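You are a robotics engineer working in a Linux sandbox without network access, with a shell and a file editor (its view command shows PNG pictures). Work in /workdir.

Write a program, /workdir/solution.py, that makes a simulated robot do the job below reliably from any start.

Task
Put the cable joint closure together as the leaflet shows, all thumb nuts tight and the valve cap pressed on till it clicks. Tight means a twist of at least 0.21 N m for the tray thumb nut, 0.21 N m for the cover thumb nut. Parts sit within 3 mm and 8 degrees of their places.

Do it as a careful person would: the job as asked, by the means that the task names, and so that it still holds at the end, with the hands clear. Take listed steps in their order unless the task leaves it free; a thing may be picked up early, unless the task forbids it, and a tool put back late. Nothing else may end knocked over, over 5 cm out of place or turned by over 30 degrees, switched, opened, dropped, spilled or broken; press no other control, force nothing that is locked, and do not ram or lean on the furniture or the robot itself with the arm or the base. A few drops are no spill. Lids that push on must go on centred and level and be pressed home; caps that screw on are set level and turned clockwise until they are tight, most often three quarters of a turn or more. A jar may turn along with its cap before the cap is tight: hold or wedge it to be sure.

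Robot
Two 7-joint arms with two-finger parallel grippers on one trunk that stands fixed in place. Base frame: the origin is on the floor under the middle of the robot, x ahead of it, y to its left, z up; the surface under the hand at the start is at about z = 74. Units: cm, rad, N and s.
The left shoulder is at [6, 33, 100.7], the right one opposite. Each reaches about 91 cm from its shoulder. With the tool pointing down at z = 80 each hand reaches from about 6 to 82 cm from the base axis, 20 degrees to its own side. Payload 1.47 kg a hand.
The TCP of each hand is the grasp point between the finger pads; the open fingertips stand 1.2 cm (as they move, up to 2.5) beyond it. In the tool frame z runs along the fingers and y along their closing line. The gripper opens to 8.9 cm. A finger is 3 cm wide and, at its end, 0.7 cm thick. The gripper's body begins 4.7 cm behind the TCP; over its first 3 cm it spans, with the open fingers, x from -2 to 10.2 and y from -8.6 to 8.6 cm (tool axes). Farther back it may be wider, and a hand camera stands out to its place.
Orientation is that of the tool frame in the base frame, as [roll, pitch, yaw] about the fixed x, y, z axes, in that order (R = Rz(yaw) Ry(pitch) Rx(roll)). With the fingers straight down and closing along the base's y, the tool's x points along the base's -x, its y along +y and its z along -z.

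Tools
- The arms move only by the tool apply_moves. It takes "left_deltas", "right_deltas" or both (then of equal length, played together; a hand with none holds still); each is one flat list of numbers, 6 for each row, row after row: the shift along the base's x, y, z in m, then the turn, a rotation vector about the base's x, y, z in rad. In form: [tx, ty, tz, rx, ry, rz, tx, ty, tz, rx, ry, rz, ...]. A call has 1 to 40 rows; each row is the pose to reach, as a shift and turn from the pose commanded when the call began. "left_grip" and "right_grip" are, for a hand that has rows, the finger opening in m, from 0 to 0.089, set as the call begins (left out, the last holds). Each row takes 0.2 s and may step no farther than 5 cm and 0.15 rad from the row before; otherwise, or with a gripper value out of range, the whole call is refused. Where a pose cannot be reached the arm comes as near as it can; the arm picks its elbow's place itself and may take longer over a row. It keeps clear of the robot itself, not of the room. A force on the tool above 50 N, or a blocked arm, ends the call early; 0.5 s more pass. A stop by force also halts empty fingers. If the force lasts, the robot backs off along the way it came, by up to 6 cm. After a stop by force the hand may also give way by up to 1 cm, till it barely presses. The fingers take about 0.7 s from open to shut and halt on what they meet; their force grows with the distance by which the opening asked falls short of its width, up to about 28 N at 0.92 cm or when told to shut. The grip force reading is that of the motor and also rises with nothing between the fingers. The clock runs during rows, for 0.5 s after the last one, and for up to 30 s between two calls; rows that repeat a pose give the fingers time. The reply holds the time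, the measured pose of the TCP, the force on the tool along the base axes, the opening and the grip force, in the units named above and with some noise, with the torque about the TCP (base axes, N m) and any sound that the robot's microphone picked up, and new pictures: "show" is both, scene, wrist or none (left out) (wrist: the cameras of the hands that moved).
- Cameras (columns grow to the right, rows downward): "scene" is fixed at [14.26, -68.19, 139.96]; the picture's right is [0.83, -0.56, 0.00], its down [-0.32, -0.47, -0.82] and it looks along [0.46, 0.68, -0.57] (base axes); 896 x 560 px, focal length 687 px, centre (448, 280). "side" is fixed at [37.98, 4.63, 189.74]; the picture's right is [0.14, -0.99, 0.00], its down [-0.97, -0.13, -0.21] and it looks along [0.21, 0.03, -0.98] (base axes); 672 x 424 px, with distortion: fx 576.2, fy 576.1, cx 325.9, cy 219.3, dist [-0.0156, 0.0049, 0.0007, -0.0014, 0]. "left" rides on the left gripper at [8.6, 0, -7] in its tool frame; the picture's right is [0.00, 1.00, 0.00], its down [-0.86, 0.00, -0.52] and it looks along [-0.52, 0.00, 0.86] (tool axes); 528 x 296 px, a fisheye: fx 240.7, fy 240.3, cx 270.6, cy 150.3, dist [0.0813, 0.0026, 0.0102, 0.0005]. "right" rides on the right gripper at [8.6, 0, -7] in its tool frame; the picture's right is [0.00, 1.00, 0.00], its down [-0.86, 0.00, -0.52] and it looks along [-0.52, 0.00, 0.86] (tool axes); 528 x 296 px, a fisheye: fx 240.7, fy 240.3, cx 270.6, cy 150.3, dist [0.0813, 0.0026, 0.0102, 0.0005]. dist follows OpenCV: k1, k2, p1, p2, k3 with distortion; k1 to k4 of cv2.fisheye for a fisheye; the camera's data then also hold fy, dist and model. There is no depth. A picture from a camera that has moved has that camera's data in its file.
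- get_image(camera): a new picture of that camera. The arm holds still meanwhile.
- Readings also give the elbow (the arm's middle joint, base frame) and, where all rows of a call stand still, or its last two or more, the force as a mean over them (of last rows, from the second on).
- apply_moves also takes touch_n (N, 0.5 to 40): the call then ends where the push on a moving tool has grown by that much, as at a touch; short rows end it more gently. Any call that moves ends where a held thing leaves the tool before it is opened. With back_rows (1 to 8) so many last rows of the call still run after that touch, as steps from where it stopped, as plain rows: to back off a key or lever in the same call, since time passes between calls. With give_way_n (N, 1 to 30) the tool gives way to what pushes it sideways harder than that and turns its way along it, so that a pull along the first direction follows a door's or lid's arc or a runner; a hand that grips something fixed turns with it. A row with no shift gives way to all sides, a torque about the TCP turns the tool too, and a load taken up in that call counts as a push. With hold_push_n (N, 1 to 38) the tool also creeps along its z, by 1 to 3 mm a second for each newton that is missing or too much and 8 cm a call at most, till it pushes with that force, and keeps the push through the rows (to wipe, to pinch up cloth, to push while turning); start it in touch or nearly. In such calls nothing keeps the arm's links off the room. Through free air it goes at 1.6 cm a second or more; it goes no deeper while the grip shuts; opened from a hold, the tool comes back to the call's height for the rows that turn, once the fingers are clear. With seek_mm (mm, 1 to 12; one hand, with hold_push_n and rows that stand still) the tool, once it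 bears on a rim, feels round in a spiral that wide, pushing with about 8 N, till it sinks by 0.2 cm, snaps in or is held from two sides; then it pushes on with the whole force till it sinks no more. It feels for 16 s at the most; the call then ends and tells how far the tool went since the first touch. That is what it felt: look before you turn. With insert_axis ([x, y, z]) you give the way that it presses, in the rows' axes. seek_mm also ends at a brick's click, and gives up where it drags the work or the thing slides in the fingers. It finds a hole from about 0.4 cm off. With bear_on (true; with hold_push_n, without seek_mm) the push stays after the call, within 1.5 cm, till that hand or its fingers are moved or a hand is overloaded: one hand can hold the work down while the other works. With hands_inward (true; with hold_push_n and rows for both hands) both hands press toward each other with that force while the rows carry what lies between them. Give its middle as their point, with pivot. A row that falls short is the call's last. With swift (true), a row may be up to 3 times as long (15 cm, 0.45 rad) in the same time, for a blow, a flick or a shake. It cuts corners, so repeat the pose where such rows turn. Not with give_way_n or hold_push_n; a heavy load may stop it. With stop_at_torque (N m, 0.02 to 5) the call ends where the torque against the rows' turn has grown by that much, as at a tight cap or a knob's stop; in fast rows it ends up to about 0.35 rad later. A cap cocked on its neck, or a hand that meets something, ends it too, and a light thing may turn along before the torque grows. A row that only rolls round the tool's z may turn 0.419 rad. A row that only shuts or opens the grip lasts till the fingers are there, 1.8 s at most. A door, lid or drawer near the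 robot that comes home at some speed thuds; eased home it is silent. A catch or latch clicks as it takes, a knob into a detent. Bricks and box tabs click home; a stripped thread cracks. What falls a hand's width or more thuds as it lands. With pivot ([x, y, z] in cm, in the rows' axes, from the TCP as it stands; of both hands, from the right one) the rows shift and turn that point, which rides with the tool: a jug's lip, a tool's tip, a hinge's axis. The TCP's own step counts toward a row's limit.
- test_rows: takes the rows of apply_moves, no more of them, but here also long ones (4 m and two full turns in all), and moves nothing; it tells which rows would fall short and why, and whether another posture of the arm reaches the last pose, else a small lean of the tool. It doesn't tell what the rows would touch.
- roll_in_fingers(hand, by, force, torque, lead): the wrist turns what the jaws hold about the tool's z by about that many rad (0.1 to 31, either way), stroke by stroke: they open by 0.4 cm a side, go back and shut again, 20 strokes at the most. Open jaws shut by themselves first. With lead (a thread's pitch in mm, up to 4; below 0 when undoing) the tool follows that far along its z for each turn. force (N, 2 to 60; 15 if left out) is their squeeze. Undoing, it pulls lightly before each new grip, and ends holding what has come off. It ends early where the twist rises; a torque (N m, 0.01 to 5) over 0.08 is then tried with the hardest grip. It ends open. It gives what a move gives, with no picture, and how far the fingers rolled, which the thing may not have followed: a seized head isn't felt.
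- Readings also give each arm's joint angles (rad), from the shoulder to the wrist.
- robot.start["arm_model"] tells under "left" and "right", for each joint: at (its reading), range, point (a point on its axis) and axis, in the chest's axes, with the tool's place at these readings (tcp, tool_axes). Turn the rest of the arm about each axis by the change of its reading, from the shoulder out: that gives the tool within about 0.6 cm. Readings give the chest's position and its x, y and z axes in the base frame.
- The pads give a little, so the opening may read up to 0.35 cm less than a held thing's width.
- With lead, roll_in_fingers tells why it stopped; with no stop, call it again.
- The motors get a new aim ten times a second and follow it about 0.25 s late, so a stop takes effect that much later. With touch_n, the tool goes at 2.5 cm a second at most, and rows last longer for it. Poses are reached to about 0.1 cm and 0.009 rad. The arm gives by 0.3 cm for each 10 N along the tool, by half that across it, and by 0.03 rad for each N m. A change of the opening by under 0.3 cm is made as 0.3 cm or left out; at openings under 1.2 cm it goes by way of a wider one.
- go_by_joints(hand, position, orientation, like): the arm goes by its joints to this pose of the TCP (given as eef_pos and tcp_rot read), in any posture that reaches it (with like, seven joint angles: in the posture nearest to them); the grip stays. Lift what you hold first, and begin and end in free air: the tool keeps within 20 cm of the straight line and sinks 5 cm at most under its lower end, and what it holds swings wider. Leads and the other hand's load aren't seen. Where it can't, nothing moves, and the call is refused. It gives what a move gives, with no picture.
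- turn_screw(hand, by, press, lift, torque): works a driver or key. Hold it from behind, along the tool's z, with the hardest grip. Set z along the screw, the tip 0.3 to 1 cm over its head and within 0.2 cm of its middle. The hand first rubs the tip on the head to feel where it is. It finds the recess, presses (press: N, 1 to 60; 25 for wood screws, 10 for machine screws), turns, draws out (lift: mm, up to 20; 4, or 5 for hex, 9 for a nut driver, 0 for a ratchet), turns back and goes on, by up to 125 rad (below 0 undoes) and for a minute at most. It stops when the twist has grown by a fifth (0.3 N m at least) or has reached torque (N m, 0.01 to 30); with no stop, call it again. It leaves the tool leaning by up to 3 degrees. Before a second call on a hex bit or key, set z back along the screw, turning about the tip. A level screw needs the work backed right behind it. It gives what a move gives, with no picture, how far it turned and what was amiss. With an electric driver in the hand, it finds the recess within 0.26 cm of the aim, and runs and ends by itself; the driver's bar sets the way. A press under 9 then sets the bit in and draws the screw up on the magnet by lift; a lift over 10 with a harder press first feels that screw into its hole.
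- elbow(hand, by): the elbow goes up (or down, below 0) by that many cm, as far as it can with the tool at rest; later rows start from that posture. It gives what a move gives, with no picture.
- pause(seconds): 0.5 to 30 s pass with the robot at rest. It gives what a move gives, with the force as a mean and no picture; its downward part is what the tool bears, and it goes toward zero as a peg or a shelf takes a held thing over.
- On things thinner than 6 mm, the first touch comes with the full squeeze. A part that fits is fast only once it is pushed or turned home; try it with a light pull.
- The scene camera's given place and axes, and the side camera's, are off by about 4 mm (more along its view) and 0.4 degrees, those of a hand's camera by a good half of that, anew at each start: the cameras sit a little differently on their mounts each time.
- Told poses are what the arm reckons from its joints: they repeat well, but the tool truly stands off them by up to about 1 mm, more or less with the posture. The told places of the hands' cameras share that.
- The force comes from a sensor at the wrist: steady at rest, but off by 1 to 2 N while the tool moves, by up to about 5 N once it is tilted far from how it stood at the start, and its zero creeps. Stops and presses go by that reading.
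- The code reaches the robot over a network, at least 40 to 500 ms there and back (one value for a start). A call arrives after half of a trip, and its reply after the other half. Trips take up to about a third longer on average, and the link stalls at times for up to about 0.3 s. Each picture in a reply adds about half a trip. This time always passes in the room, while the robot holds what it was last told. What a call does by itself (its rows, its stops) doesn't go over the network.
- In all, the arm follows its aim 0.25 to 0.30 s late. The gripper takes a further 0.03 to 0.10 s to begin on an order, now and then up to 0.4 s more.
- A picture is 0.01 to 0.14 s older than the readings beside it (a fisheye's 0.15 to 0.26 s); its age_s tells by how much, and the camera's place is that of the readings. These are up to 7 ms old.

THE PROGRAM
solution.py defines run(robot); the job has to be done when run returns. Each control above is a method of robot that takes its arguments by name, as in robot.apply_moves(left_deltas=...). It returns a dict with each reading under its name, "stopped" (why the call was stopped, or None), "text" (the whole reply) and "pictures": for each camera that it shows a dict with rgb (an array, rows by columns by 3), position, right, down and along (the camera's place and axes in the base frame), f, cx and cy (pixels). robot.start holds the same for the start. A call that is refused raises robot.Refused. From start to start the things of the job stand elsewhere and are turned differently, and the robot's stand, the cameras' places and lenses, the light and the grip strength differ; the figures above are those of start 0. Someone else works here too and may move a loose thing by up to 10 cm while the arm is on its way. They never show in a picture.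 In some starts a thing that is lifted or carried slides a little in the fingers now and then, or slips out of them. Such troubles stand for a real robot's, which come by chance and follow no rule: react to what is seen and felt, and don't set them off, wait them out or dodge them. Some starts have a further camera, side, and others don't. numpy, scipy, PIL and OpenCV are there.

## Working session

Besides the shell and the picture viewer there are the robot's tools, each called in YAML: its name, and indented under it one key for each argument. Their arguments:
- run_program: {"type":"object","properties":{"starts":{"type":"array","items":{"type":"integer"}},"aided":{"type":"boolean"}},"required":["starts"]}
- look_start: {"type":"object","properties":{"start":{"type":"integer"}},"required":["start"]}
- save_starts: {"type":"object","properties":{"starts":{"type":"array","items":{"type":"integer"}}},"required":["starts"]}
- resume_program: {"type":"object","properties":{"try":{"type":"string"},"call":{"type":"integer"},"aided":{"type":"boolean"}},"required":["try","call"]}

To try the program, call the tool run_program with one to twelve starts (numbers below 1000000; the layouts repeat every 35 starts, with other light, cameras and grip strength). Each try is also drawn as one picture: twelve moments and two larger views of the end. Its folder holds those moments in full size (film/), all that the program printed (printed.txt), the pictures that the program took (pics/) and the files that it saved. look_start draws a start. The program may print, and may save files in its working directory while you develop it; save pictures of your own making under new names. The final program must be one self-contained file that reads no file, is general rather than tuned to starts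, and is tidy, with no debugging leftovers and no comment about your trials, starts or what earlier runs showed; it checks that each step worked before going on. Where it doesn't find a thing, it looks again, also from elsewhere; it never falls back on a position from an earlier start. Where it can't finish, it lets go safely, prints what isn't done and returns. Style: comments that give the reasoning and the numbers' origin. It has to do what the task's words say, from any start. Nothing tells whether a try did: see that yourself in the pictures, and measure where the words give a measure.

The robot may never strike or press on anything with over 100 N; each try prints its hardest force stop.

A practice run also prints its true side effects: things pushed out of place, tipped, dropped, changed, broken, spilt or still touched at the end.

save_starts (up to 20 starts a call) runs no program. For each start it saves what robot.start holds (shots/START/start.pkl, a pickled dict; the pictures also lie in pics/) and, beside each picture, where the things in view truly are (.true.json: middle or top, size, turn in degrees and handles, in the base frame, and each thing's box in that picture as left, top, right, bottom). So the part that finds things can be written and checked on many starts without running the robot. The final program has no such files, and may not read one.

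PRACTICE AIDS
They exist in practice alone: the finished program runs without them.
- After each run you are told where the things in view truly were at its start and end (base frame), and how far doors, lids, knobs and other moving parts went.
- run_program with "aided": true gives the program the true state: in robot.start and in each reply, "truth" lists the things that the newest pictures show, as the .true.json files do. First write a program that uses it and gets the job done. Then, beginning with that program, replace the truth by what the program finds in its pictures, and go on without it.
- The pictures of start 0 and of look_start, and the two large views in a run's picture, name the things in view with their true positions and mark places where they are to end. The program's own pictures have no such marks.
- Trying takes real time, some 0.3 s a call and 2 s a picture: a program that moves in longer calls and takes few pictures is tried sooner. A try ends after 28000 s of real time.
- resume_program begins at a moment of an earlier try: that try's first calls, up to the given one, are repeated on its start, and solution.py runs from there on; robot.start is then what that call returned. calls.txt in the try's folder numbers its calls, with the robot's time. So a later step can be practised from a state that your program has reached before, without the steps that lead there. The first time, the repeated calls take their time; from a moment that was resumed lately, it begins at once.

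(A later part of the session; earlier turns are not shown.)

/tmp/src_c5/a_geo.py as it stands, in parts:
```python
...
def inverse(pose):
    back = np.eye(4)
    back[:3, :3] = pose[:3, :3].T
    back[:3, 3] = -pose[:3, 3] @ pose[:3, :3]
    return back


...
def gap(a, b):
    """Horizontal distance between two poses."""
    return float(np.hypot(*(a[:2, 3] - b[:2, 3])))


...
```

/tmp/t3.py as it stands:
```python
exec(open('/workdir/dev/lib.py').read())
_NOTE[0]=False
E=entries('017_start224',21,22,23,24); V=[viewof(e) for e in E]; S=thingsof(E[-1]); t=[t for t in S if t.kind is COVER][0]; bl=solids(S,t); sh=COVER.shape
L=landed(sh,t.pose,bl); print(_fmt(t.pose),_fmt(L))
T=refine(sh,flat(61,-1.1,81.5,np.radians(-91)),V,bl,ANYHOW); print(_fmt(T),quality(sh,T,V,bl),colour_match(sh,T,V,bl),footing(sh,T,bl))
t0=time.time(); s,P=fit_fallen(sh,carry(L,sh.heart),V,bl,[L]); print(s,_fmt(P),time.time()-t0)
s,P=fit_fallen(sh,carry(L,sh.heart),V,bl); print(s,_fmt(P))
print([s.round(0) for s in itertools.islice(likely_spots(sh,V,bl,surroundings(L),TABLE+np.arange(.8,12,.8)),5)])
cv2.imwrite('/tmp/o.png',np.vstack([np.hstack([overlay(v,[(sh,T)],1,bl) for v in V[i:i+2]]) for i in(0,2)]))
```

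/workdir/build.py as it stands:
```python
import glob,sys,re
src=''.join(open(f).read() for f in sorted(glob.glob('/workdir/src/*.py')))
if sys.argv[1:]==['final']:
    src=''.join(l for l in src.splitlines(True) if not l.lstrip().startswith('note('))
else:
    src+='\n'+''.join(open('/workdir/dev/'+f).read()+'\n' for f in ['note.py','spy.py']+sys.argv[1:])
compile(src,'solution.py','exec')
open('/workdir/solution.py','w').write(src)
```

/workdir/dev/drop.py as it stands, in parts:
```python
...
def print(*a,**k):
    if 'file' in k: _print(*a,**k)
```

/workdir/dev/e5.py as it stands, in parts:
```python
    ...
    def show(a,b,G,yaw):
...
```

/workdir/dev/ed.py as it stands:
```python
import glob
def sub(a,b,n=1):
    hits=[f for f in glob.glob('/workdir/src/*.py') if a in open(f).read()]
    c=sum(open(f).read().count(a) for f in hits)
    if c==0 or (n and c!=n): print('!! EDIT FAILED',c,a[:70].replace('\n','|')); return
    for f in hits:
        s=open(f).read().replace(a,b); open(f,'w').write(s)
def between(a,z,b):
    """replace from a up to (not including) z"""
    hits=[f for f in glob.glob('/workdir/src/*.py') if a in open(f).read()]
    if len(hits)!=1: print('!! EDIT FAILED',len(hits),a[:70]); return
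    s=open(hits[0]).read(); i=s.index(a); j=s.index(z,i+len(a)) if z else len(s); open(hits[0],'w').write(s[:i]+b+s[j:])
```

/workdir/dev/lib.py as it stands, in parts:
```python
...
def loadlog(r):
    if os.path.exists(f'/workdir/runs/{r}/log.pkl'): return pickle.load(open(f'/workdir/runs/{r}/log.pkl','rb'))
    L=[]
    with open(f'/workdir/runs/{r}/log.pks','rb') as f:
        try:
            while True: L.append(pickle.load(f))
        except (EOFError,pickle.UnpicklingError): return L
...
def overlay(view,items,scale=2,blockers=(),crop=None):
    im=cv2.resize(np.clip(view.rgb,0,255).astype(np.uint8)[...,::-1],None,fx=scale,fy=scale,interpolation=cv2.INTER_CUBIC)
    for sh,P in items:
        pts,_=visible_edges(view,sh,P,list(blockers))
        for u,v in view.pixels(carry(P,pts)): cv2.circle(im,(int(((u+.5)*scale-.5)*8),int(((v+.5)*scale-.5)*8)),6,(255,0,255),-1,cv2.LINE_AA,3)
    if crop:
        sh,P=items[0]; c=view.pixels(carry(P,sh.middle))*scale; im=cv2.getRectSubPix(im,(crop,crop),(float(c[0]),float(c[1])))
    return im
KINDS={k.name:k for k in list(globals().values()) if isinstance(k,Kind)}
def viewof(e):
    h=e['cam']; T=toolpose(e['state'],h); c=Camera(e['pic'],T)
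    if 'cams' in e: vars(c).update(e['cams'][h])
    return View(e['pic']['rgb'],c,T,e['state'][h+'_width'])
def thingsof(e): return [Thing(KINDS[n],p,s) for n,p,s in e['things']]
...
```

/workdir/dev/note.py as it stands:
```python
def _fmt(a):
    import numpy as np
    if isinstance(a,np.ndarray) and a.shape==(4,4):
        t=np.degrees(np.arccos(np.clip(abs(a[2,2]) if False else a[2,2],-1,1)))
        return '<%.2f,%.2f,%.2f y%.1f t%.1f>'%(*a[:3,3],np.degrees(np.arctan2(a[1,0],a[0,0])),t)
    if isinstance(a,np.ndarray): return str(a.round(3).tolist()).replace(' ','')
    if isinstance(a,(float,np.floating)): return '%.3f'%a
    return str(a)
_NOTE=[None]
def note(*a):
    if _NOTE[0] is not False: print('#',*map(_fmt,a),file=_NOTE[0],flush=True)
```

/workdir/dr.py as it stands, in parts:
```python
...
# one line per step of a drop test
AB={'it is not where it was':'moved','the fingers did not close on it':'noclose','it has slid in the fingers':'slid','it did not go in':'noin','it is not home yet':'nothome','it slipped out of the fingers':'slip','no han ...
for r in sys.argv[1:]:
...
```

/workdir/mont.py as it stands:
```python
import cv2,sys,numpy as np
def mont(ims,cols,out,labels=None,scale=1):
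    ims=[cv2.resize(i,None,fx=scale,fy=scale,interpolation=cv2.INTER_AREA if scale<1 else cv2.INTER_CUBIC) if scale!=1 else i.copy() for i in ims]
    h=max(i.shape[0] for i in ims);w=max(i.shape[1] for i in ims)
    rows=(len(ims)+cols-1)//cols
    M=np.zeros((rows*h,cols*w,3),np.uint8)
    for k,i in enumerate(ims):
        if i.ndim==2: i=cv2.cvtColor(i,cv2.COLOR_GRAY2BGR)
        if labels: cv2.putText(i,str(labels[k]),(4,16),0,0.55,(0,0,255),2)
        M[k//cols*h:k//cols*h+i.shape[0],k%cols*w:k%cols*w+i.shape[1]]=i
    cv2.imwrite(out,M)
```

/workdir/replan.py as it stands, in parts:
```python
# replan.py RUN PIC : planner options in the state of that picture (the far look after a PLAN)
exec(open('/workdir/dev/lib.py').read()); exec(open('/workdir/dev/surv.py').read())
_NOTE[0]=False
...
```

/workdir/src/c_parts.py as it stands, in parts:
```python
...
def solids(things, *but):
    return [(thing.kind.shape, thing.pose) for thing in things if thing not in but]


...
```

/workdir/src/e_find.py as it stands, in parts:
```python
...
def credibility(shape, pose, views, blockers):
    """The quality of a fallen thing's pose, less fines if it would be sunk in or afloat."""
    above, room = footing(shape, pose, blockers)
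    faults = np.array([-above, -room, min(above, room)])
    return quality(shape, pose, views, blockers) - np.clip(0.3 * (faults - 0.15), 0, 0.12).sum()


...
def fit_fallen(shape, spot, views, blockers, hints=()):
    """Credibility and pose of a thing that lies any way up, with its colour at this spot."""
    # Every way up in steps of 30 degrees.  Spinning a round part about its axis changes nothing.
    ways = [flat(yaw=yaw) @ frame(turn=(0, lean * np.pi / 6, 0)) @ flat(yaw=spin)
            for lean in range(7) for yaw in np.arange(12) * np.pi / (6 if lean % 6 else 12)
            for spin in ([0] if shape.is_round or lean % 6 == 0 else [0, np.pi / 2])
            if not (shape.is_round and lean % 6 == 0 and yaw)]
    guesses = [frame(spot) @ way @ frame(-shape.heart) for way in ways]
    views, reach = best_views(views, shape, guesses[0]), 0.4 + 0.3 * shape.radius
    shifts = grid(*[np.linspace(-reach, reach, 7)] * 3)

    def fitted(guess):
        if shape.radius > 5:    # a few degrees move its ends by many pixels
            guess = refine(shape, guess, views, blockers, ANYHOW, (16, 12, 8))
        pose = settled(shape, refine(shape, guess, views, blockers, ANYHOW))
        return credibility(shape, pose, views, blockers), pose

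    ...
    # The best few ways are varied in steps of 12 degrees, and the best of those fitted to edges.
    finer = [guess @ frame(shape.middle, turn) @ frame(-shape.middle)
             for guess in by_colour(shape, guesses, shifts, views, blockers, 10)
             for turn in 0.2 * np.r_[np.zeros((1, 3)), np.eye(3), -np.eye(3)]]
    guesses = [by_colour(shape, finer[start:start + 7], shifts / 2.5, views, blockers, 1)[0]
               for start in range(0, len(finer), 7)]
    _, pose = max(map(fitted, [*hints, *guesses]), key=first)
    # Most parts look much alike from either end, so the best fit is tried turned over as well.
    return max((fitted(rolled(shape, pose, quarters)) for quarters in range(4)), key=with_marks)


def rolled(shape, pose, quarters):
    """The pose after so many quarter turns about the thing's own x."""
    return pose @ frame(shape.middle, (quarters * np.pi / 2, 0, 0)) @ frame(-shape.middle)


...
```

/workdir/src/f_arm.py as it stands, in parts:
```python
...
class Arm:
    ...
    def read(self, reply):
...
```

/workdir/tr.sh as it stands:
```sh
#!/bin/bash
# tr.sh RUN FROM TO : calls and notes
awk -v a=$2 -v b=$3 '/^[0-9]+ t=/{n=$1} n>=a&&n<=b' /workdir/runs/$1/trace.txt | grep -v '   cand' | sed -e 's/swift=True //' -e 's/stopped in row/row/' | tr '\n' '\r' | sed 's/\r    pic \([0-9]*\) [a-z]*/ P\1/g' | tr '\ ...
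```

```bash
cd /workdir && cat > /tmp/e9.py <<'EOF'
exec(open('/workdir/dev/ed.py').read())
sub('''    # Every way up in steps of 30 degrees.''','''    can_tumble = shape.radius < 10      # the cover is wider than it is ever carried high
    # Every way up in steps of 30 degrees.''')
sub('''            for lean in range(7) for yaw in np.arange(12) * np.pi / (6 if lean % 6 else 12)
''','''            for lean in range(7 if can_tumble else 2)
            for yaw in np.arange(12) * np.pi / (6 if lean % 6 else 12)
''')
sub('''    return max((fitted(rolled(shape, pose, quarters)) for quarters in range(4)), key=with_marks)
''','''    ways = [rolled(shape, pose, quarters) for quarters in range(4 if can_tumble else 1)]
    return max(map(fitted, ways), key=with_marks)
''')
sub('''    faults = np.array([-above, -room, min(above, room)])
''','''    # Only edges are measured, and a plate may rest on something between them.
    faults = np.array([-above, -room, min(above, room - 0.05 * shape.radius)])
''')
EOF
python3 /tmp/e9.py; OMP_NUM_THREADS=1 python3 /tmp/t3.py 2>&1 | tail -3 | cut -c1-200;  ./tr.sh 017_start225 322 416 190 | grep -v 'cand\|pic\|swift\|track' | grep -E '^#|!!|push' | sed 's/ q=\[.*\]//' | head -60
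```

```text
0.7642525682918571 <61.06,-1.06,81.53 y-90.6 t0.1> 4.55327582359314
0.7644237779796168 <61.06,-1.06,81.53 y89.4 t0.1>
[array([61., -1., 81.]), array([ 61., -22.,  76.]), array([61., 15., 77.])]
# close 0.826 <42.03,-2.00,74.00 y59.7 t0.0>
# found again blanking seal <42.03,-2.00,74.00 y59.7 t0.0>
# PLAN blanking seal 0.000 right True 0.700 <42.03,-2.00,74.00 y59.7 t0.0> <42.03,-2.00,78.00 y-30.3 t180.0> <55.50,-4.04,80.37 y2.6 t179.7> 2.000 <55.52,-4.05,76.37 y92.6 t0.3>
# gripped -0.040 [-0.014,-0.022,0.018]
# load 0.300
# inhand blanking seal -0.072 [-0.182,-0.007,0.072] -0.018 0.633 0.673 0.699
338 t=1644.5 touch_n=4.0 right=10x[0.01,-0.01,-4.48,0.0,-0.0,0.0] -> p=[55.82,-3.9,80.33] F=[1.3,-2.0,0.9] Tz=0.01 w=1.96 g=25.5 !! row 10 (right hand): touc
# touch blanking seal [0.011,-0.011,-0.09]
339 t=1647.0 hold_push_n=26.0 right=8x[0.0,0.0,0.0,0.0,0.0,0.0] -> p=[56.02,-3.87,79.95] F=[-7.3,-7.7,23.7] Tz=0.08 w=1.96 g=25.7
# pressed blanking seal [0.234,0.027,-0.47] [-7.3,-7.7,23.7]
# seated blanking seal 0.760 [-0.043,0.009,-0.115] [-0.002,0.003,0.004]
# SETBACK RESULT ok blanking seal
# PLAN cartridge 0.000 right True 0.700 <61.57,-33.03,74.00 y0.0 t0.0> <61.47,-33.09,79.70 y30.0 t165.0> <56.91,18.84,80.39 y93.0 t165.0> 2.000 <56.95,18.95,74.69 y62.9 t0.5>
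# gripped 0.040 [-0.035,-0.075,-0.063]
# load 0.000
# SETBACK DROP <56.77,18.96,83.41 y62.9 t1.3>
# SETBACK cartridge it slipped out of the fingers
# close 0.707 <56.98,18.83,74.84 y-50.4 t1.8>
# found again cartridge <56.98,18.83,74.84 y-50.4 t1.8>
# PLAN cartridge 0.000 left True 0.700 <56.98,18.83,74.84 y-50.4 t1.8> <56.88,18.93,80.24 y-80.4 t178.2> <56.91,18.92,80.08 y-87.1 t179.5> 2.000 <56.95,18.95,74.69 y-57.1 t0.5>
# gripped -0.010 [-0.028,0.036,-0.0]
363 t=1744.1 hold_push_n=10.0 left=8x[0.0,0.0,0.0,0.0,0.0,0.0] -> p=[56.96,18.94,80.22] F=[-3.9,2.7,10.6] Tz=-0.01 w=1.99 g=25.9
# pressed cartridge [0.117,-0.121,0.136] [-3.9,2.7,10.6]
# seated cartridge 0.689 [-0.001,0.033,0.024] [0.0,0.006,0.0]
# SETBACK RESULT ok cartridge
# PLAN earth link 0.000 left True 0.700 <71.80,4.85,74.00 y-52.3 t0.0> <71.80,4.85,79.09 y37.7 t180.0> <57.97,-0.62,79.80 y3.2 t179.7> 1.200 <58.00,-0.62,74.71 y-86.8 t0.3>
# gripped 0.000 [0.013,-0.019,0.071]
# load 1.000
# SETBACK DROP <58.59,-1.99,84.05 y-87.9 t17.1>
# SETBACK earth link it slipped out of the fingers
# close 0.638 <58.70,-1.95,74.84 y99.5 t1.4>
# found again earth link <58.70,-1.95,74.84 y99.5 t1.4>
# PLAN earth link 0.000 left False 0.700 <58.70,-1.95,74.84 y99.5 t1.4> <58.63,-0.89,79.91 y-80.5 t178.6> <40.01,-1.15,79.09 y-60.0 t180.0> 2.400 <40.50,-2.00,74.00 y120.0 t0.0>
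383 t=1831.9 elbow hand=right by=30 -> p=[58.84,-2.01,84.91] F=[1.1,-1.0,0.0] Tz=-0.01 w=8.88 g=0.0 !! right hand out of reach, approached as far as the arm
# gripped 0.040 [0.033,0.021,0.011]
# load 0.600
# load 4.700
# seated earth link 0.579 [1.54,0.776,0.112] [-0.023,0.009,-0.377]
# SETBACK earth link it is stuck
# PLAN earth link 0.000 right False 0.300 <58.77,-2.10,74.85 y98.2 t1.4> <58.71,-1.03,79.92 y98.2 t178.6> <40.50,-1.02,79.09 y90.0 t180.0> 2.400 <40.50,-2.00,74.00 y90.0 t0.0>
# gripped 0.000 [-0.012,0.09,0.033]
# load 0.900
# load 1.300
# inhand earth link -0.029 [-0.06,0.015,0.07] 0.015 0.609 0.628 0.646
402 t=1889.6 touch_n=4.0 right=24x[-0.01,0.03,-10.38,-0.0,0.0,0.0] -> p=[40.56,-0.91,79.2] F=[1.1,-1.1,-0.4] Tz=0.0 w=2.4 g=26.1 !! row 24 (right hand): tou
# PLAN earth link 0.000 right True 0.700 <40.50,-2.00,74.00 y90.0 t0.0> <40.50,-2.00,79.09 y-0.0 t180.0> <57.90,-0.60,79.83 y3.0 t179.7> 1.200 <57.92,-0.61,74.73 y93.0 t0.3>
# gripped 0.000 [-0.042,0.028,0.023]
# load 0.400
# inhand earth link -0.063 [-0.124,0.022,0.088] -0.008 0.603 0.616 0.668
412 t=1913.3 touch_n=4.0 right=9x[0.01,0.01,-3.68,-0.0,0.0,-0.0] -> p=[57.82,-0.59,79.92] F=[0.6,-1.4,0.3] Tz=0.0 w=1.2 g=25.5 !! row 9 (right hand): touch
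# touch earth link [-0.025,0.031,0.074]
413 t=1915.8 hold_push_n=12.0 right=8x[0.0,0.0,0.0,0.0,0.0,0.0] -> p=[57.85,-0.57,79.89] F=[-4.5,-4.6,11.5] Tz=0.0 w=1.2 g=25.8
# pressed earth link [0.007,0.028,0.044] [-4.5,-4.6,11.5]
# seated earth link 0.669 [0.058,0.01,-0.045] [-0.008,0.0,0.008]
# SETBACK RESULT ok earth link
# END 1922.800 2555.643
```

```bash
cd /workdir && python3 build.py && (OMP_NUM_THREADS=1 M=0 timeout 500 python3 mock.py 009_start111 slip:cartridge:90,0 move:earth_link steps:4,5 > /tmp/m0 2>&1 & OMP_NUM_THREADS=1 M=1 timeout 500 python3 mock.py 009_start111 slide:blue_tray:0.6,0.1,0 slip:cover:0,0 steps:6,12 > /tmp/m1 2>&1; wait); tail -8 /tmp/m0 | cut -c1-200; tail -8 /tmp/m1 | cut -c1-200; python3 build.py drop.py
```

```text
EVENT ['slip', 'cartridge', '90,0']
cartridge: it slipped out of the fingers
EVENT ['move', 'earth_link']
earth link: it is not where it was
off: [] unused [['steps', '4,5']]
EVENT ['slide', 'blue_tray', '0.6,0.1,0']
blue tray: it has slid in the fingers
EVENT ['slip', 'cover', '0,0']
cover: it slipped out of the fingers
off: [] unused [['steps', '6,12']]
```

run_program:
  starts: [217,218,220,221,223,224,226,227]
  aided: true

```text
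start 217: the program ran to its end; ended at 402 s after 90 calls; force stops 0; side effects: none; picture: runs/018_start217/film.png
truly, at the start (base frame, cm): closure shell middle [54.7, -11.8, 77.7], turned -85.0 degrees; cable seal middle [36.3, 1.7, 75.7], turned -56.0 degrees; blanking seal middle [74.3, -16.3, 75.7], turned -108.0 degrees; blanking seal middle [67.3, 0.2, 75.7], turned 166.0 degrees; cable seal middle [68.3, -13.6, 75.7], turned 114.0 degrees; desiccant cartridge middle [32.4, -15.8, 76.3], turned -5.0 degrees; earth link middle [69.9, -26.4, 76.0], turned -52.0 degrees; splice tray middle [43.7, -41.7, 74.5], turned -14.0 degrees; splice tray middle [76.7, -36.9, 74.5], turned -3.0 degrees; splice tray middle [52.2, -52.4, 74.5], turned 8.0 degrees; splice tray middle [56.3, -32.0, 74.5], turned -3.0 degrees; tray lid middle [74.0, -49.5, 75.2], turned -11.0 degrees; closure cover middle [54.5, 26.6, 76.1], turned -21.0 degrees; tray thumb nut middle [74.1, 13.8, 74.8], turned 85.0 degrees; cover thumb nut middle [66.4, 10.8, 74.8], turned 5.0 degrees; cover thumb nut middle [48.2, 10.0, 74.8], turned -24.0 degrees
truly, at the end (base frame, cm): closure shell middle [54.9, -12.4, 77.7], turned -85.0 degrees; cable seal middle [36.3, 1.7, 75.7], turned -56.0 degrees; blanking seal middle [74.3, -16.3, 75.7], turned -108.0 degrees; blanking seal middle [67.3, 0.2, 75.7], turned 166.0 degrees; cable seal middle [68.3, -13.6, 75.7], turned 114.0 degrees; desiccant cartridge middle [32.4, -15.8, 76.3], turned -5.0 degrees; earth link middle [69.9, -26.4, 76.0], turned -52.0 degrees; splice tray middle [57.6, -9.2, 78.0], turned 92.0 degrees; splice tray middle [76.7, -36.9, 74.5], turned -3.0 degrees; splice tray middle [52.2, -52.4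, 74.5], turned 8.0 degrees; splice tray middle [56.3, -32.0, 74.5], turned -3.0 degrees; tray lid middle [74.0, -49.5, 75.2], turned -11.0 degrees; closure cover middle [54.5, 26.6, 76.1], turned -21.0 degrees; tray thumb nut middle [74.1, 13.8, 74.8], turned 85.0 degrees; cover thumb nut middle [66.4, 10.8, 74.8], turned 5.0 degrees; cover thumb nut middle [48.2, 10.0, 74.8], turned -24.0 degrees

start 218: the program ran to its end; ended at 1155 s after 314 calls; force stops 1, the hardest at 50 N; side effects: mailer leaflet was pushed out of place; cl thumb nut is still touched; picture: runs/018_start218/film.png
truly, at the start (base frame, cm): closure shell middle [57.1, 11.9, 77.7], turned -90.0 degrees; cable seal middle [43.1, 16.3, 75.7], turned 72.0 degrees; blanking seal middle [66.1, -8.7, 75.7], turned 153.0 degrees; blanking seal middle [38.3, -6.2, 75.7], turned -88.0 degrees; cable seal middle [65.7, 46.2, 75.7], turned 104.0 degrees; desiccant cartridge middle [72.7, 7.1, 76.3], turned 13.0 degrees; earth link middle [54.8, -38.7, 76.0], turned -19.0 degrees; splice tray middle [55.6, -19.3, 74.5], turned -9.0 degrees; splice tray middle [82.4, -18.1, 74.5], turned 17.0 degrees; splice tray middle [50.9, -30.2, 74.5], turned -11.0 degrees; splice tray middle [54.1, -8.3, 74.5], turned -7.0 degrees; tray lid middle [73.3, -31.4, 75.2], turned 0.0 degrees; closure cover middle [45.2, 45.2, 76.1], turned -6.0 degrees; tray thumb nut middle [61.2, 32.3, 74.8], turned 98.0 degrees; cover thumb nut middle [86.4, 40.3, 74.8], turned 135.0 degrees; cover thumb nut middle [42.9, 22.1, 74.8], turned 75.0 degrees
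truly, at the end (base frame, cm): closure shell middle [56.8, 11.8, 77.7], turned -91.0 degrees; cable seal middle [43.1, 16.3, 75.7], turned 72.0 degrees; blanking seal middle [66.1, -8.7, 75.7], turned 153.0 degrees; blanking seal middle [38.3, -6.2, 75.7], turned -88.0 degrees; cable seal middle [65.7, 46.2, 75.7], turned 104.0 degrees; desiccant cartridge middle [72.7, 7.1, 76.3], turned 13.0 degrees; earth link middle [54.8, -38.7, 76.0], turned -19.0 degrees; splice tray middle [55.6, -19.3, 74.5], turned -9.0 degrees; splice tray middle [82.4, -18.1, 74.5], turned 17.0 degrees; splice tray middle [50.9, -30.2, 74.5], turned -11.0 degrees; splice tray middle [54.1, -8.3, 74.5], turned -7.0 degrees; tray lid middle [73.3, -31.4, 75.2], turned 0.0 degrees; closure cover middle [56.8, 11.9, 81.9], turned -91.0 degrees; tray thumb nut middle [61.2, 32.3, 74.8], turned 98.0 degrees; cover thumb nut middle [86.4, 40.3, 74.8], turned 135.0 degrees; cover thumb nut middle [17.3, 9.4, 74.5], turned 0.0 degrees

start 220: the program ran to its end; ended at 400 s after 124 calls; force stops 0; side effects: none; picture: runs/018_start220/film.png
truly, at the start (base frame, cm): closure shell middle [55.6, -9.1, 77.7], turned -91.0 degrees; cable seal middle [34.9, 8.3, 75.7], turned -119.0 degrees; blanking seal middle [70.5, -14.8, 75.7], turned 148.0 degrees; blanking seal middle [65.3, -26.7, 75.7], turned -115.0 degrees; cable seal middle [68.2, -3.8, 75.7], turned -171.0 degrees; desiccant cartridge middle [73.1, -54.4, 76.3], turned 12.0 degrees; earth link middle [40.3, -18.3, 76.0], turned 113.0 degrees; splice tray middle [53.8, -39.7, 74.5], turned -12.0 degrees; splice tray middle [71.5, -39.6, 74.5], turned -4.0 degrees; splice tray middle [50.1, -57.1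, 74.5], turned -122.0 degrees; splice tray middle [54.3, -29.8, 74.5], turned 7.0 degrees; tray lid middle [71.7, -47.6, 75.2], turned 2.0 degrees; closure cover middle [69.7, 28.5, 76.1], turned 8.0 degrees; tray thumb nut middle [70.3, 9.1, 74.8], turned 121.0 degrees; cover thumb nut middle [41.5, -4.4, 74.8], turned -9.0 degrees; cover thumb nut middle [44.0, 18.6, 74.8], turned -122.0 degrees
truly, at the end (base frame, cm): closure shell middle [53.0, -9.3, 77.7], turned -91.0 degrees; cable seal middle [34.9, 8.3, 75.7], turned -119.0 degrees; blanking seal middle [70.5, -14.8, 75.7], turned 148.0 degrees; blanking seal middle [65.3, -26.7, 75.7], turned -115.0 degrees; cable seal middle [68.2, -3.8, 75.7], turned -171.0 degrees; desiccant cartridge middle [73.1, -54.4, 76.3], turned 12.0 degrees; earth link middle [40.3, -18.3, 76.0], turned 113.0 degrees; splice tray middle [53.0, -9.2, 75.7], turned 88.0 degrees; splice tray middle [33.3, -41.1, 76.7], turned -30.0 degrees; splice tray middle [50.1, -57.1, 74.5], turned -122.0 degrees; splice tray middle [54.3, -29.8, 74.5], turned 7.0 degrees; tray lid middle [71.7, -47.6, 75.2], turned 2.0 degrees; closure cover middle [69.7, 28.5, 76.1], turned 8.0 degrees; tray thumb nut middle [70.3, 9.1, 74.8], turned 121.0 degrees; cover thumb nut middle [41.5, -4.4, 74.8], turned -9.0 degrees; cover thumb nut middle [44.0, 18.6, 74.8], turned -122.0 degrees

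start 221: the program ran to its end; ended at 1005 s after 285 calls; force stops 0; side effects: none; picture: runs/018_start221/film.png
truly, at the start (base frame, cm): closure shell middle [61.0, -9.0, 77.7], turned -90.0 degrees; cable seal middle [69.6, 17.3, 75.7], turned -166.0 degrees; blanking seal middle [47.8, -23.5, 75.7], turned 57.0 degrees; blanking seal middle [74.5, -16.3, 75.7], turned 168.0 degrees; cable seal middle [64.5, 9.0, 75.7], turned 91.0 degrees; desiccant cartridge middle [75.3, -7.3, 76.3], turned -94.0 degrees; earth link middle [65.1, -59.9, 76.0], turned 125.0 degrees; splice tray middle [58.5, -39.0, 74.5], turned 2.0 degrees; splice tray middle [74.3, -39.3, 74.5], turned -3.0 degrees; splice tray middle [47.3, -53.5, 74.5], turned 65.0 degrees; splice tray middle [63.9, -29.2, 74.5], turned -160.0 degrees; tray lid middle [75.6, -48.0, 75.2], turned 1.0 degrees; closure cover middle [47.8, 24.4, 76.1], turned 161.0 degrees; tray thumb nut middle [70.9, 11.8, 74.8], turned -86.0 degrees; cover thumb nut middle [47.0, -0.9, 74.8], turned -108.0 degrees; cover thumb nut middle [84.5, 18.8, 74.8], turned 3.0 degrees
truly, at the end (base frame, cm): closure shell middle [61.2, -9.0, 77.7], turned -89.0 degrees; cable seal middle [69.6, 17.3, 75.7], turned -166.0 degrees; blanking seal middle [47.8, -23.5, 75.7], turned 57.0 degrees; blanking seal middle [74.5, -16.3, 75.7], turned 168.0 degrees; cable seal middle [64.5, 9.0, 75.7], turned 91.0 degrees; desiccant cartridge middle [75.3, -7.3, 76.3], turned -94.0 degrees; earth link middle [65.1, -59.9, 76.0], turned 125.0 degrees; splice tray middle [58.5, -39.0, 74.5], turned 2.0 degrees; splice tray middle [74.3, -39.3, 74.5], turned -3.0 degrees; splice tray middle [47.3, -53.5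, 74.5], turned 65.0 degrees; splice tray middle [63.9, -29.2, 74.5], turned -160.0 degrees; tray lid middle [75.6, -48.0, 75.2], turned 1.0 degrees; closure cover middle [61.3, -8.9, 81.9], turned 91.0 degrees; tray thumb nut middle [70.9, 11.8, 74.8], turned -86.0 degrees; cover thumb nut middle [54.5, -0.1, 81.8], turned -148.0 degrees; cover thumb nut middle [67.7, 0.0, 81.8], turned -52.0 degrees

start 223: the program ran to its end; ended at 1366 s after 395 calls; force stops 0; side effects: none; picture: runs/018_start223/film.png
truly, at the start (base frame, cm): closure shell middle [56.0, 1.0, 77.7], turned -90.0 degrees; cable seal middle [42.7, 2.6, 75.7], turned 23.0 degrees; blanking seal middle [64.7, -18.2, 75.7], turned 82.0 degrees; blanking seal middle [41.9, -8.8, 75.7], turned 73.0 degrees; cable seal middle [67.6, 13.4, 75.7], turned 142.0 degrees; desiccant cartridge middle [50.6, -44.4, 76.3], turned -168.0 degrees; earth link middle [40.2, -36.5, 76.0], turned 147.0 degrees; splice tray middle [54.1, -30.2, 74.5], turned 2.0 degrees; splice tray middle [75.8, -27.8, 74.5], turned -1.0 degrees; splice tray middle [53.5, -37.5, 74.5], turned -1.0 degrees; splice tray middle [45.6, -19.7, 74.5], turned 18.0 degrees; tray lid middle [72.3, -40.9, 75.2], turned 37.0 degrees; closure cover middle [61.7, 34.5, 76.1], turned -4.0 degrees; tray thumb nut middle [81.8, 30.7, 74.8], turned 85.0 degrees; cover thumb nut middle [65.6, 19.7, 74.8], turned 158.0 degrees; cover thumb nut middle [42.1, 19.6, 74.8], turned 147.0 degrees
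truly, at the end (base frame, cm): closure shell middle [54.5, 4.2, 77.7], turned -94.0 degrees; cable seal middle [42.7, 2.6, 75.7], turned 23.0 degrees; blanking seal middle [64.9, -18.7, 75.7], turned 88.0 degrees; blanking seal middle [41.9, -8.8, 75.7], turned 73.0 degrees; cable seal middle [67.6, 13.4, 75.7], turned 142.0 degrees; desiccant cartridge middle [50.6, -44.4, 76.3], turned -168.0 degrees; earth link middle [40.2, -36.5, 76.0], turned 147.0 degrees; splice tray middle [54.5, 4.2, 75.7], turned 86.0 degrees; splice tray middle [54.5, 4.2, 76.7], turned 86.0 degrees; splice tray middle [54.5, 4.2, 77.7], turned -94.0 degrees; splice tray middle [54.5, 4.2, 78.7], turned 86.0 degrees; tray lid middle [54.6, 4.2, 79.4], turned -94.0 degrees; closure cover middle [56.9, 41.5, 76.1], turned -5.0 degrees; tray thumb nut middle [54.5, 4.2, 80.9], turned -63.0 degrees; cover thumb nut middle [65.6, 19.7, 74.8], turned 158.0 degrees; cover thumb nut middle [42.1, 19.6, 74.8], turned 147.0 degrees

start 224: the program ran to its end; ended at 1507 s after 433 calls; force stops 0; side effects: none; picture: runs/018_start224/film.png
truly, at the start (base frame, cm): closure shell middle [61.0, 1.0, 77.7], turned -90.0 degrees; cable seal middle [76.5, 15.7, 75.7], turned 175.0 degrees; blanking seal middle [74.6, 3.2, 75.7], turned -35.0 degrees; blanking seal middle [87.0, -28.3, 75.7], turned -160.0 degrees; cable seal middle [60.6, 17.7, 75.7], turned 20.0 degrees; desiccant cartridge middle [92.2, -32.9, 76.3], turned 134.0 degrees; earth link middle [44.3, -3.8, 76.0], turned 1.0 degrees; splice tray middle [57.4, -30.2, 74.5], turned -6.0 degrees; splice tray middle [75.2, -28.1, 74.5], turned 17.0 degrees; splice tray middle [56.3, -42.9, 74.5],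 turned -97.0 degrees; splice tray middle [59.1, -21.3, 74.5], turned -4.0 degrees; tray lid middle [79.3, -38.4, 75.2], turned 5.0 degrees; closure cover middle [60.1, 36.0, 76.1], turned -6.0 degrees; tray thumb nut middle [49.2, 10.5, 74.8], turned 15.0 degrees; cover thumb nut middle [48.0, 17.5, 74.8], turned 15.0 degrees; cover thumb nut middle [46.9, 3.6, 74.8], turned 163.0 degrees
truly, at the end (base frame, cm): closure shell middle [61.1, 1.0, 77.7], turned -91.0 degrees; cable seal middle [76.5, 15.7, 75.7], turned 175.0 degrees; blanking seal middle [74.6, 3.2, 75.7], turned -35.0 degrees; blanking seal middle [87.0, -28.3, 75.7], turned -160.0 degrees; cable seal middle [60.5, 17.7, 75.7], turned 24.0 degrees; desiccant cartridge middle [92.2, -32.9, 76.3], turned 134.0 degrees; earth link middle [44.3, -3.8, 76.0], turned 1.0 degrees; splice tray middle [57.4, -30.2, 74.5], turned -6.0 degrees; splice tray middle [75.2, -28.1, 74.5], turned 17.0 degrees; splice tray middle [56.3, -42.9, 74.5], turned -97.0 degrees; splice tray middle [59.1, -21.3, 74.5], turned -4.0 degrees; tray lid middle [79.3, -38.4, 75.2], turned 5.0 degrees; closure cover middle [61.3, 1.2, 81.9], turned -91.0 degrees; tray thumb nut middle [48.5, 10.7, 74.8], turned -5.0 degrees; cover thumb nut middle [54.4, -7.9, 81.8], turned -130.0 degrees; cover thumb nut middle [50.3, 8.9, 75.4], turned -162.0 degrees

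start 226: the program ran to its end; ended at 447 s after 93 calls; force stops 0; side effects: none; picture: runs/018_start226/film.png
truly, at the start (base frame, cm): closure shell middle [56.0, -6.4, 77.7], turned -90.0 degrees; cable seal middle [70.1, -8.2, 75.7], turned 26.0 degrees; blanking seal middle [75.8, -27.0, 75.7], turned 8.0 degrees; blanking seal middle [44.5, -15.8, 75.7], turned 87.0 degrees; cable seal middle [51.7, 13.0, 75.7], turned -79.0 degrees; desiccant cartridge middle [73.0, -19.7, 76.3], turned 19.0 degrees; earth link middle [43.2, -50.3, 76.0], turned -140.0 degrees; splice tray middle [50.1, -33.2, 74.5], turned -3.0 degrees; splice tray middle [70.5, -34.0, 74.5], turned -2.0 degrees; splice tray middle [53.1, -42.3, 74.5], turned 6.0 degrees; splice tray middle [50.7, -25.0, 74.5], turned 4.0 degrees; tray lid middle [70.3, -43.9, 75.2], turned -4.0 degrees; closure cover middle [53.1, 30.2, 76.1], turned 9.0 degrees; tray thumb nut middle [67.8, 5.9, 74.8], turned 31.0 degrees; cover thumb nut middle [66.4, 12.8, 74.8], turned 28.0 degrees; cover thumb nut middle [37.8, 1.6, 74.8], turned 22.0 degrees
truly, at the end (base frame, cm): closure shell middle [56.0, -6.4, 77.7], turned -90.0 degrees; cable seal middle [70.1, -8.2, 75.7], turned 26.0 degrees; blanking seal middle [75.8, -27.0, 75.7], turned 8.0 degrees; blanking seal middle [44.5, -15.8, 75.7], turned 87.0 degrees; cable seal middle [51.7, 13.0, 75.7], turned -79.0 degrees; desiccant cartridge middle [73.0, -19.7, 76.3], turned 19.0 degrees; earth link middle [43.2, -50.3, 76.0], turned -140.0 degrees; splice tray middle [59.8, -2.7, 77.5], turned 90.0 degrees; splice tray middle [70.5, -34.0, 74.5], turned -2.0 degrees; splice tray middle [53.1, -42.3, 74.5],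 turned 6.0 degrees; splice tray middle [50.7, -25.0, 74.5], turned 4.0 degrees; tray lid middle [70.3, -43.9, 75.2], turned -4.0 degrees; closure cover middle [53.1, 30.2, 76.1], turned 9.0 degrees; tray thumb nut middle [67.8, 5.9, 74.8], turned 31.0 degrees; cover thumb nut middle [66.4, 12.8, 74.8], turned 28.0 degrees; cover thumb nut middle [37.8, 1.6, 74.8], turned 22.0 degrees

start 227: the program ran to its end; ended at 1313 s after 366 calls; force stops 0; side effects: cl thumb nut on the floor; mailer leaflet was pushed out of place; picture: runs/018_start227/film.png
truly, at the start (base frame, cm): closure shell middle [56.0, 11.0, 77.7], turned -90.0 degrees; cable seal middle [63.3, 32.8, 75.7], turned -165.0 degrees; blanking seal middle [70.4, -4.3, 75.7], turned 29.0 degrees; blanking seal middle [44.2, 4.2, 75.7], turned -82.0 degrees; cable seal middle [70.4, 27.6, 75.7], turned -77.0 degrees; desiccant cartridge middle [81.1, -18.4, 76.3], turned -41.0 degrees; earth link middle [36.8, 0.1, 76.0], turned -62.0 degrees; splice tray middle [53.7, -19.5, 74.5], turned -1.0 degrees; splice tray middle [70.0, -17.1, 74.5], turned 0.0 degrees; splice tray middle [44.8, -31.4, 74.5], turned 94.0 degrees; splice tray middle [51.2, -8.5, 74.5], turned -1.0 degrees; tray lid middle [74.5, -27.5, 75.2], turned 31.0 degrees; closure cover middle [60.2, 47.9, 76.1], turned 10.0 degrees; tray thumb nut middle [70.3, 1.4, 74.8], turned -51.0 degrees; cover thumb nut middle [42.7, 15.8, 74.8], turned -162.0 degrees; cover thumb nut middle [71.1, 32.7, 74.8], turned -131.0 degrees
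truly, at the end (base frame, cm): closure shell middle [55.7, 11.1, 77.7], turned -91.0 degrees; cable seal middle [63.2, 32.7, 75.7], turned -160.0 degrees; blanking seal middle [70.4, -4.3, 75.7], turned 29.0 degrees; blanking seal middle [44.2, 4.2, 75.7], turned -82.0 degrees; cable seal middle [70.4, 27.6, 75.7], turned -77.0 degrees; desiccant cartridge middle [81.1, -18.4, 76.3], turned -41.0 degrees; earth link middle [36.8, 0.1, 76.0], turned -62.0 degrees; splice tray middle [53.7, -19.5, 74.5], turned -1.0 degrees; splice tray middle [70.0, -17.1, 74.5], turned 0.0 degrees; splice tray middle [44.8, -31.4, 74.5], turned 94.0 degrees; splice tray middle [51.2, -8.5, 74.5], turned -1.0 degrees; tray lid middle [74.5, -27.5, 75.2], turned 31.0 degrees; closure cover middle [55.9, 11.0, 81.9], turned -91.0 degrees; tray thumb nut middle [70.3, 1.4, 74.8], turned -51.0 degrees; cover thumb nut middle [-65.0, -103.2, 1.4], turned 45.0 degrees; cover thumb nut middle [49.3, 20.3, 81.8], turned 102.0 degrees
```

```bash
cd /workdir; W=300 python3 dr.py 018_start217 018_start220 018_start223 018_start226 018_start218 018_start221 018_start224 018_start227 | sed 's/cover thumb nut/nut/; s/the right hand met something/met/g; s/the left hand met something/met/g; s/it is nowhere to be s/unseen/'
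```

```text
== 018_start217
FAILED blue tray too many | DROP@29 <58,-9,77.8 t141> stage@34 noclose <58,-9,77.8 t141> stage@42 noclose <58,-9,77.0 t158> stage@49 noclose <57,-9,78.2 t124> stage@56 noclose <57,-9,78.3 t133> stage@63 noclose <58,-9,78.0 t135> stage@71 noclose <58,-8,76.7 t167> stage@79 met <57,-9,78.2 t124> stage@85
== 018_start220
ok blue tray | DROP@30 <56,-7,80.5 t2>
FAILED orange tray | DROP@55 <53,-5,78.9 t131> stage@60  met <53,-4,78.6 t149> stage@67 tray the left arm fell short <53,-4,78.8 t149> stage@79 occupiedx11
== 018_start223
ok blue tray | DROP@27 <56,-22,74.5 t11>
ok orange tray | DROP@50 <59,5,78.9 t111> stage@56 <30,-2,74.0 t0> slip <30,-2,74.0 t0> slip <60,-1,77.5 t90> stage@102 noclose <60,-1,77.5 t90> stage@110 noclose <60,-1,77.5 t90> stage@117 <30,-2,74.0 t0>
ok green tray | DROP@154 <59,6,77.2 t61> stage@161 <30,-2,74.0 t0> slip <30,-2,74.0 t0>
ok brown tray | DROP@201 <46,-20,74.0 t0>
ok tray lid | DROP@224 <60,-16,74.0 t0> slip <54,-19,74.0 t0> slip <55,-19,74.0 t0> noinx3
ok tray thumb nut | stage@338 DROP@356 <42,41,74.4 t35> stage@370 <42,49,74.0 t0>
== 018_start226
FAILED blue tray too many | DROP@28 <59,-3,77.7 t103> stage@34 noclose <59,-3,77.6 t103> stage@42 noclose <59,-3,77.6 t103> stage@52 noclose <59,-3,77.6 t103> stage@60 noclose <59,-3,77.6 t103> stage@67 noclose <59,-3,77.6 t103> stage@74 noclose <59,-3,77.7 t103> stage@81 noclose <59,-3,77.6 t103> stage@88 noclose
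== 018_start218
ok cover | DROP@29 <54,20,81.0 t9>
FAILED nut it is nowhe | DROP@54
ok nut | DROP@108 <41,6,74.0 t0>
ok nut | DROP@133 <67,3,75.3 t90> stage@147  met <66,3,75.3 t90> stage@154 met <66,3,75.3 t90> stage@165  met <66,3,75.3 t90> stage@172 met <66,3,75.3 t90> stage@181 met <66,3,75.3 t90> 
FAILED nut it is nowhe | moved
ok valve cap | DROP@276 <61,-38,74.8 t90> stage@289 <42,-16,74.0 t0>
== 018_start221
ok cover | DROP@29 <52,15,77.4 t13>
ok nut | DROP@54 <54,-10,74.0 t0> stage@66 stuck stage@75 stuck stage@83
ok nut | DROP@112 <57,-15,80.5 t2>
ok nut | DROP@139 <57,-21,80.0 t2> stage@153
ok nut | stage@176 DROP@193 <67,-10,80.5 t1>
ok valve cap | DROP@227 <72,-19,74.2 t1> noclose <72,-19,74.0 t0> noclose <72,-19,74.0 t0> noclose <72,-19,74.0 t0> stage@259 noclose <72,-19,74.3 t2> stage@266 noclose <72,-19,74.0 t0>
== 018_start224
ok cover | DROP@27 <61,-1,81.5 t0>
FAILED nut too many | DROP@54 <53,14,74.0 t0> stage@66 stuck stage@76 stuck stage@85 stuck stage@94 stuck stage@103 stuck stage@112 stuck stage@121 stuck stage@129 stuck
FAILED nut it is nowhe | DROP@145 <52,11,75.3 t90> stage@159 noclose <52,11,75.3 t90> stage@167 stuck <50,8,75.3 t90> stage@178 noclose
ok nut | DROP@237 <51,-2,75.6 t180> stage@252 <39,7,75.3 t90> stage@266 <39,7,74.0 t0>
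ok nut | DROP@297 <63,20,76.2 t138> stage@311 <68,25,76.0 t140> stage@324 <66,27,74.0 t0>
ok valve cap | DROP@358 <42,-16,74.8 t90> stage@363 <42,-16,74.8 t90> stage@375 <35,-17,74.8 t90> stage@395 <42,-15,74.8 t90> stage@407 <42,-15,74.0 t0>
== 018_start227
ok cover | DROP@26 <58,34,77.5 t14>
ok nut | DROP@50 <59,34,75.3 t90> stage@63 <55,34,75.3 t90> stage@75 <54,34,74.0 t0>
FAILED nut it is nowhe | DROP@105 <50,4,76.0 t90> stage@117  met <50,4,76.0 t90> stage@122 met <50,4,75.7 t90> stage@130 met <50,4,76.0 t90> stage@139  met <50,4,75.3 t90> stage@145 met <50,4,75.9 t92> 
ok nut | DROP@222 <41,16,74.5 t39> stage@230 <34,9,74.0 t0>
FAILED nut it is nowhe | DROP@263
ok valve cap | DROP@324 <57,0,81.2 t87> stage@338 <40,13,74.0 t0>
```

```bash
cd /workdir && cat > slips.py <<'EOF'
import glob,re,sys,numpy as np
tot=0
for f in sorted(glob.glob('/workdir/runs/*/trace.txt')):
    if sys.argv[1:] and f.split('/')[3][:3]<sys.argv[1]: continue
    out=[];picks=0;last=None;kind='';g=None
    for l in open(f):
        m=re.match(r'(\d+) t=([\d.]+).*?p=\[([^\]]+)\]',l)
        if m: last=(float(m[2]),np.array(eval(m[3])))
        if l.startswith('# PLAN'): kind=l.split()[2][:5]+l.split()[3][:1]
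        if l.startswith('# gripped'): g=last; picks+=1
        if 'left the tool' in l and g: out.append('%s@%s %.1fs h%.0f d%.0f'%(kind,m[1],last[0]-g[0],last[1][2]-g[1][2],np.hypot(*(last[1]-g[1])[:2])))
    if picks>8: print(f.split('/')[3].replace('_start','/'),picks,' | '.join(out))
EOF
python3 slips.py | cut -c1-200
```

```text
008/0 9 
009/103 13 
009/104 17 
009/109 15 
009/111 13 
011/140 21 covert@310 29.0s h20 d22
011/141 17 covert@354 79.4s h20 d18
011/142 20 covert@232 3.6s h12 d21
015/210 23 brownt@139 4.5s h13 d12 | trayt@185 2.5s h5 d0
015/211 20 
015/213 23 brownt@161 1.9s h1 d0
015/222 17 earthl@117 2.2s h4 d0 | trayl@206 1.8s h2 d0
016/212 93 
016/214 84 greent@546 1.7s h4 d0 | greent@563 1.7s h4 d0 | trayl@715 3.4s h13 d0 | trayl@753 3.2s h13 d0 | cover2@908 1.6s h4 d0
016/215 87 
016/216 99 blanks@231 4.1s h11 d22 | blanks@277 170.8s h12 d21 | trayl@849 24.5s h1 d13 | trayt@970 1.5s h4 d0 | trayt@978 1.8s h4 d0 | covert@1132 6.2s h8 d0
017/219 18 
017/225 24 
018/218 12 
018/221 17 
018/223 25 orangt@76 1.9s h4 d0 | orangt@87 3.9s h13 d26 | greent@180 1.3s h4 d0 | trayl@235 3.7s h13 d20 | trayl@253 1.4s h4 d0
018/224 27 
018/227 14 
```

```bash
cd /workdir && cat > ev.sh <<'EOF'
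#!/bin/sh
# compact event view: ev.sh RUN FROM TO
./tr.sh $1 $2 $3 400 | grep -v 'cand\|pic \|^# track\|^# close\|^# load 0' | grep -E '^#|!!|push|grip=0.0 ' | sed 's/ q=\[[^]]*\]//; s/ Tz=[-0-9.]*//; s/ t=[0-9.]*//; s/[a-z]*=[0-9]*x\[[^]]*\] -> //; s/ hand out of reach, approached as far as the arm can//; s/ 0.000//; s/(left hand)//; s/(right hand)//; s/cover thumb //' | cut -c1-${4:-170}
EOF
chmod +x ev.sh; ./ev.sh 018_start226 34 46; echo; ./ev.sh 018_start217 34 46; echo; ./ev.sh 018_start220 79 90
```

```text
# found again blue tray <59.34,-2.67,77.66 y-90.5 t102.7>
# PLAN blue tray right False 0.700 <59.34,-2.67,77.66 y-90.5 t102.7> <60.72,-5.19,81.63 y-90.5 t167.3> <34.17,17.98,77.88 y60.0 t120.0> 1.001 <30.00,17.50,75.35 y60.0 t30
37 touch_n=4 p=[60.92,-5.15,82.62] F=[-0.7,0.4,1.0] w=2.37 g=0.1 !! row 8 : touch
# SETBACK blue tray the fingers did not close on it
39 elbow hand=right by=30 -> p=[62.48,-5.23,89.33] F=[0.5,0.9,0.0] w=2.4 g=0.2 !! right: row 1
# found again blue tray <59.35,-2.68,77.64 y-90.5 t102.7>
# PLAN blue tray left False 0.700 <59.35,-2.68,77.64 y-90.5 t102.7> <60.76,-2.70,81.62 y89.5 t167.3> <31.69,-8.08,77.88 y-30.0 t120.0> 1.001 <30.00,-11.00,75.35 y150.0 t3
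46 touch_n=4 p=[60.82,-2.78,82.61] F=[-0.5,0.7,0.9] w=2.37 g=0.1 !! row 8 : touch

# found again blue tray <57.71,-8.56,77.83 y92.5 t140.6>
# PLAN blue tray right False 0.700 <57.71,-8.56,77.83 y92.5 t140.6> <61.27,-8.86,80.06 y-99.3 t126.6> <33.08,13.10,77.87 y73.1 t118.9> 1.001 <30.00,14.50,75.35 y-120.0 t3
37 touch_n=4 p=[62.02,-9.54,83.32] F=[-0.4,-0.3,0.6] w=2.4 g=0.0 !! row 3 : touch
# SETBACK blue tray the fingers did not close on it
39 elbow hand=right by=30 -> p=[64.07,-10.01,87.3] F=[-0.2,-0.7,0.0] w=2.4 g=0.0 !! right: row 1
# found again blue tray <57.74,-8.64,77.80 y-87.4 t140.8>
# PLAN blue tray right False 0.700 <57.74,-8.64,77.80 y-87.4 t140.8> <61.19,-6.44,80.16 y-99.3 t126.5> <31.83,10.94,77.87 y73.1 t118.9> 1.001 <30.00,14.50,75.35 y60.0 t30
45 touch_n=4 p=[61.85,-6.66,83.3] F=[-0.1,-0.3,0.4] w=2.4 g=0.0 !! row 3 : touch
# SETBACK blue tray the fingers did not close on it

# found again orange tray <53.02,-4.42,78.81 y-88.9 t149.4>
# PLAN orange tray right False 0.700 <53.02,-4.42,78.81 y-88.9 t149.4> <53.73,-9.40,80.05 y91.1 t149.4> <25.64,27.52,76.26 y-30.0 t180.0> 5.400 <30.00,25.00,75.04 y150.0 
80 elbow hand=right by=30 -> p=[52.66,-4.46,90.06] F=[-0.3,0.0,0.3] w=0.0 g=22.5 !! right: row 1
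84 right_grip=0.0 p=[54.11,-9.32,80.61] F=[4.9,1.0,6.3] w=5.62 g=28.0
# gripped 0.220 [0.36,0.068,0.542]
# load -3.700
88 touch_n=4.0 p=[25.73,27.53,79.92] F=[0.4,0.5,0.4] w=1.01 g=27.7 !! row 22 : touch
# SETBACK orange tray something lies where it was to be stood
# inhand orange tray 0.070 [-0.019,-0.001,0.065] 0.125 0.068 0.078 0.067
```

```bash
cd /workdir && cat > show.py <<'EOF'
# show.py RUN:CALL ... : the first picture at or after that call, with the step's part drawn in
exec(open('/workdir/dev/lib.py').read())
ims=[]
for a in sys.argv[1:]:
    r,c=a.split(':')
    with open(glob.glob(f'/workdir/runs/{r}')[0]+'/log.pks','rb') as f:
        while (e:=pickle.load(f))['call']<int(c): pass
    v=viewof(e); S=thingsof(e); k=KINDS[e['kind']]; t=min([t for t in S if t.kind is k and t.seat is None],key=lambda t:gap(t.pose,v.tool))
    P=v.tool@inverse(e['grasp']) if e['holding'] else t.pose
    im=overlay(v,[(k.shape,P)],1,solids(S,t)); cv2.putText(im,a[-8:],(4,14),0,.5,(0,0,255)); ims.append(im)
ims+=[ims[0]*0]*(len(ims)%2)
cv2.imwrite('/tmp/o.png',np.vstack([np.hstack(ims[i:i+2]) for i in range(0,len(ims),2)]))
EOF
python3 show.py '018*226:36' '018*217:36' '018*218:148' '018*227:118' '018*221:229' '018*223:290'
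```

```text
(no output)
```

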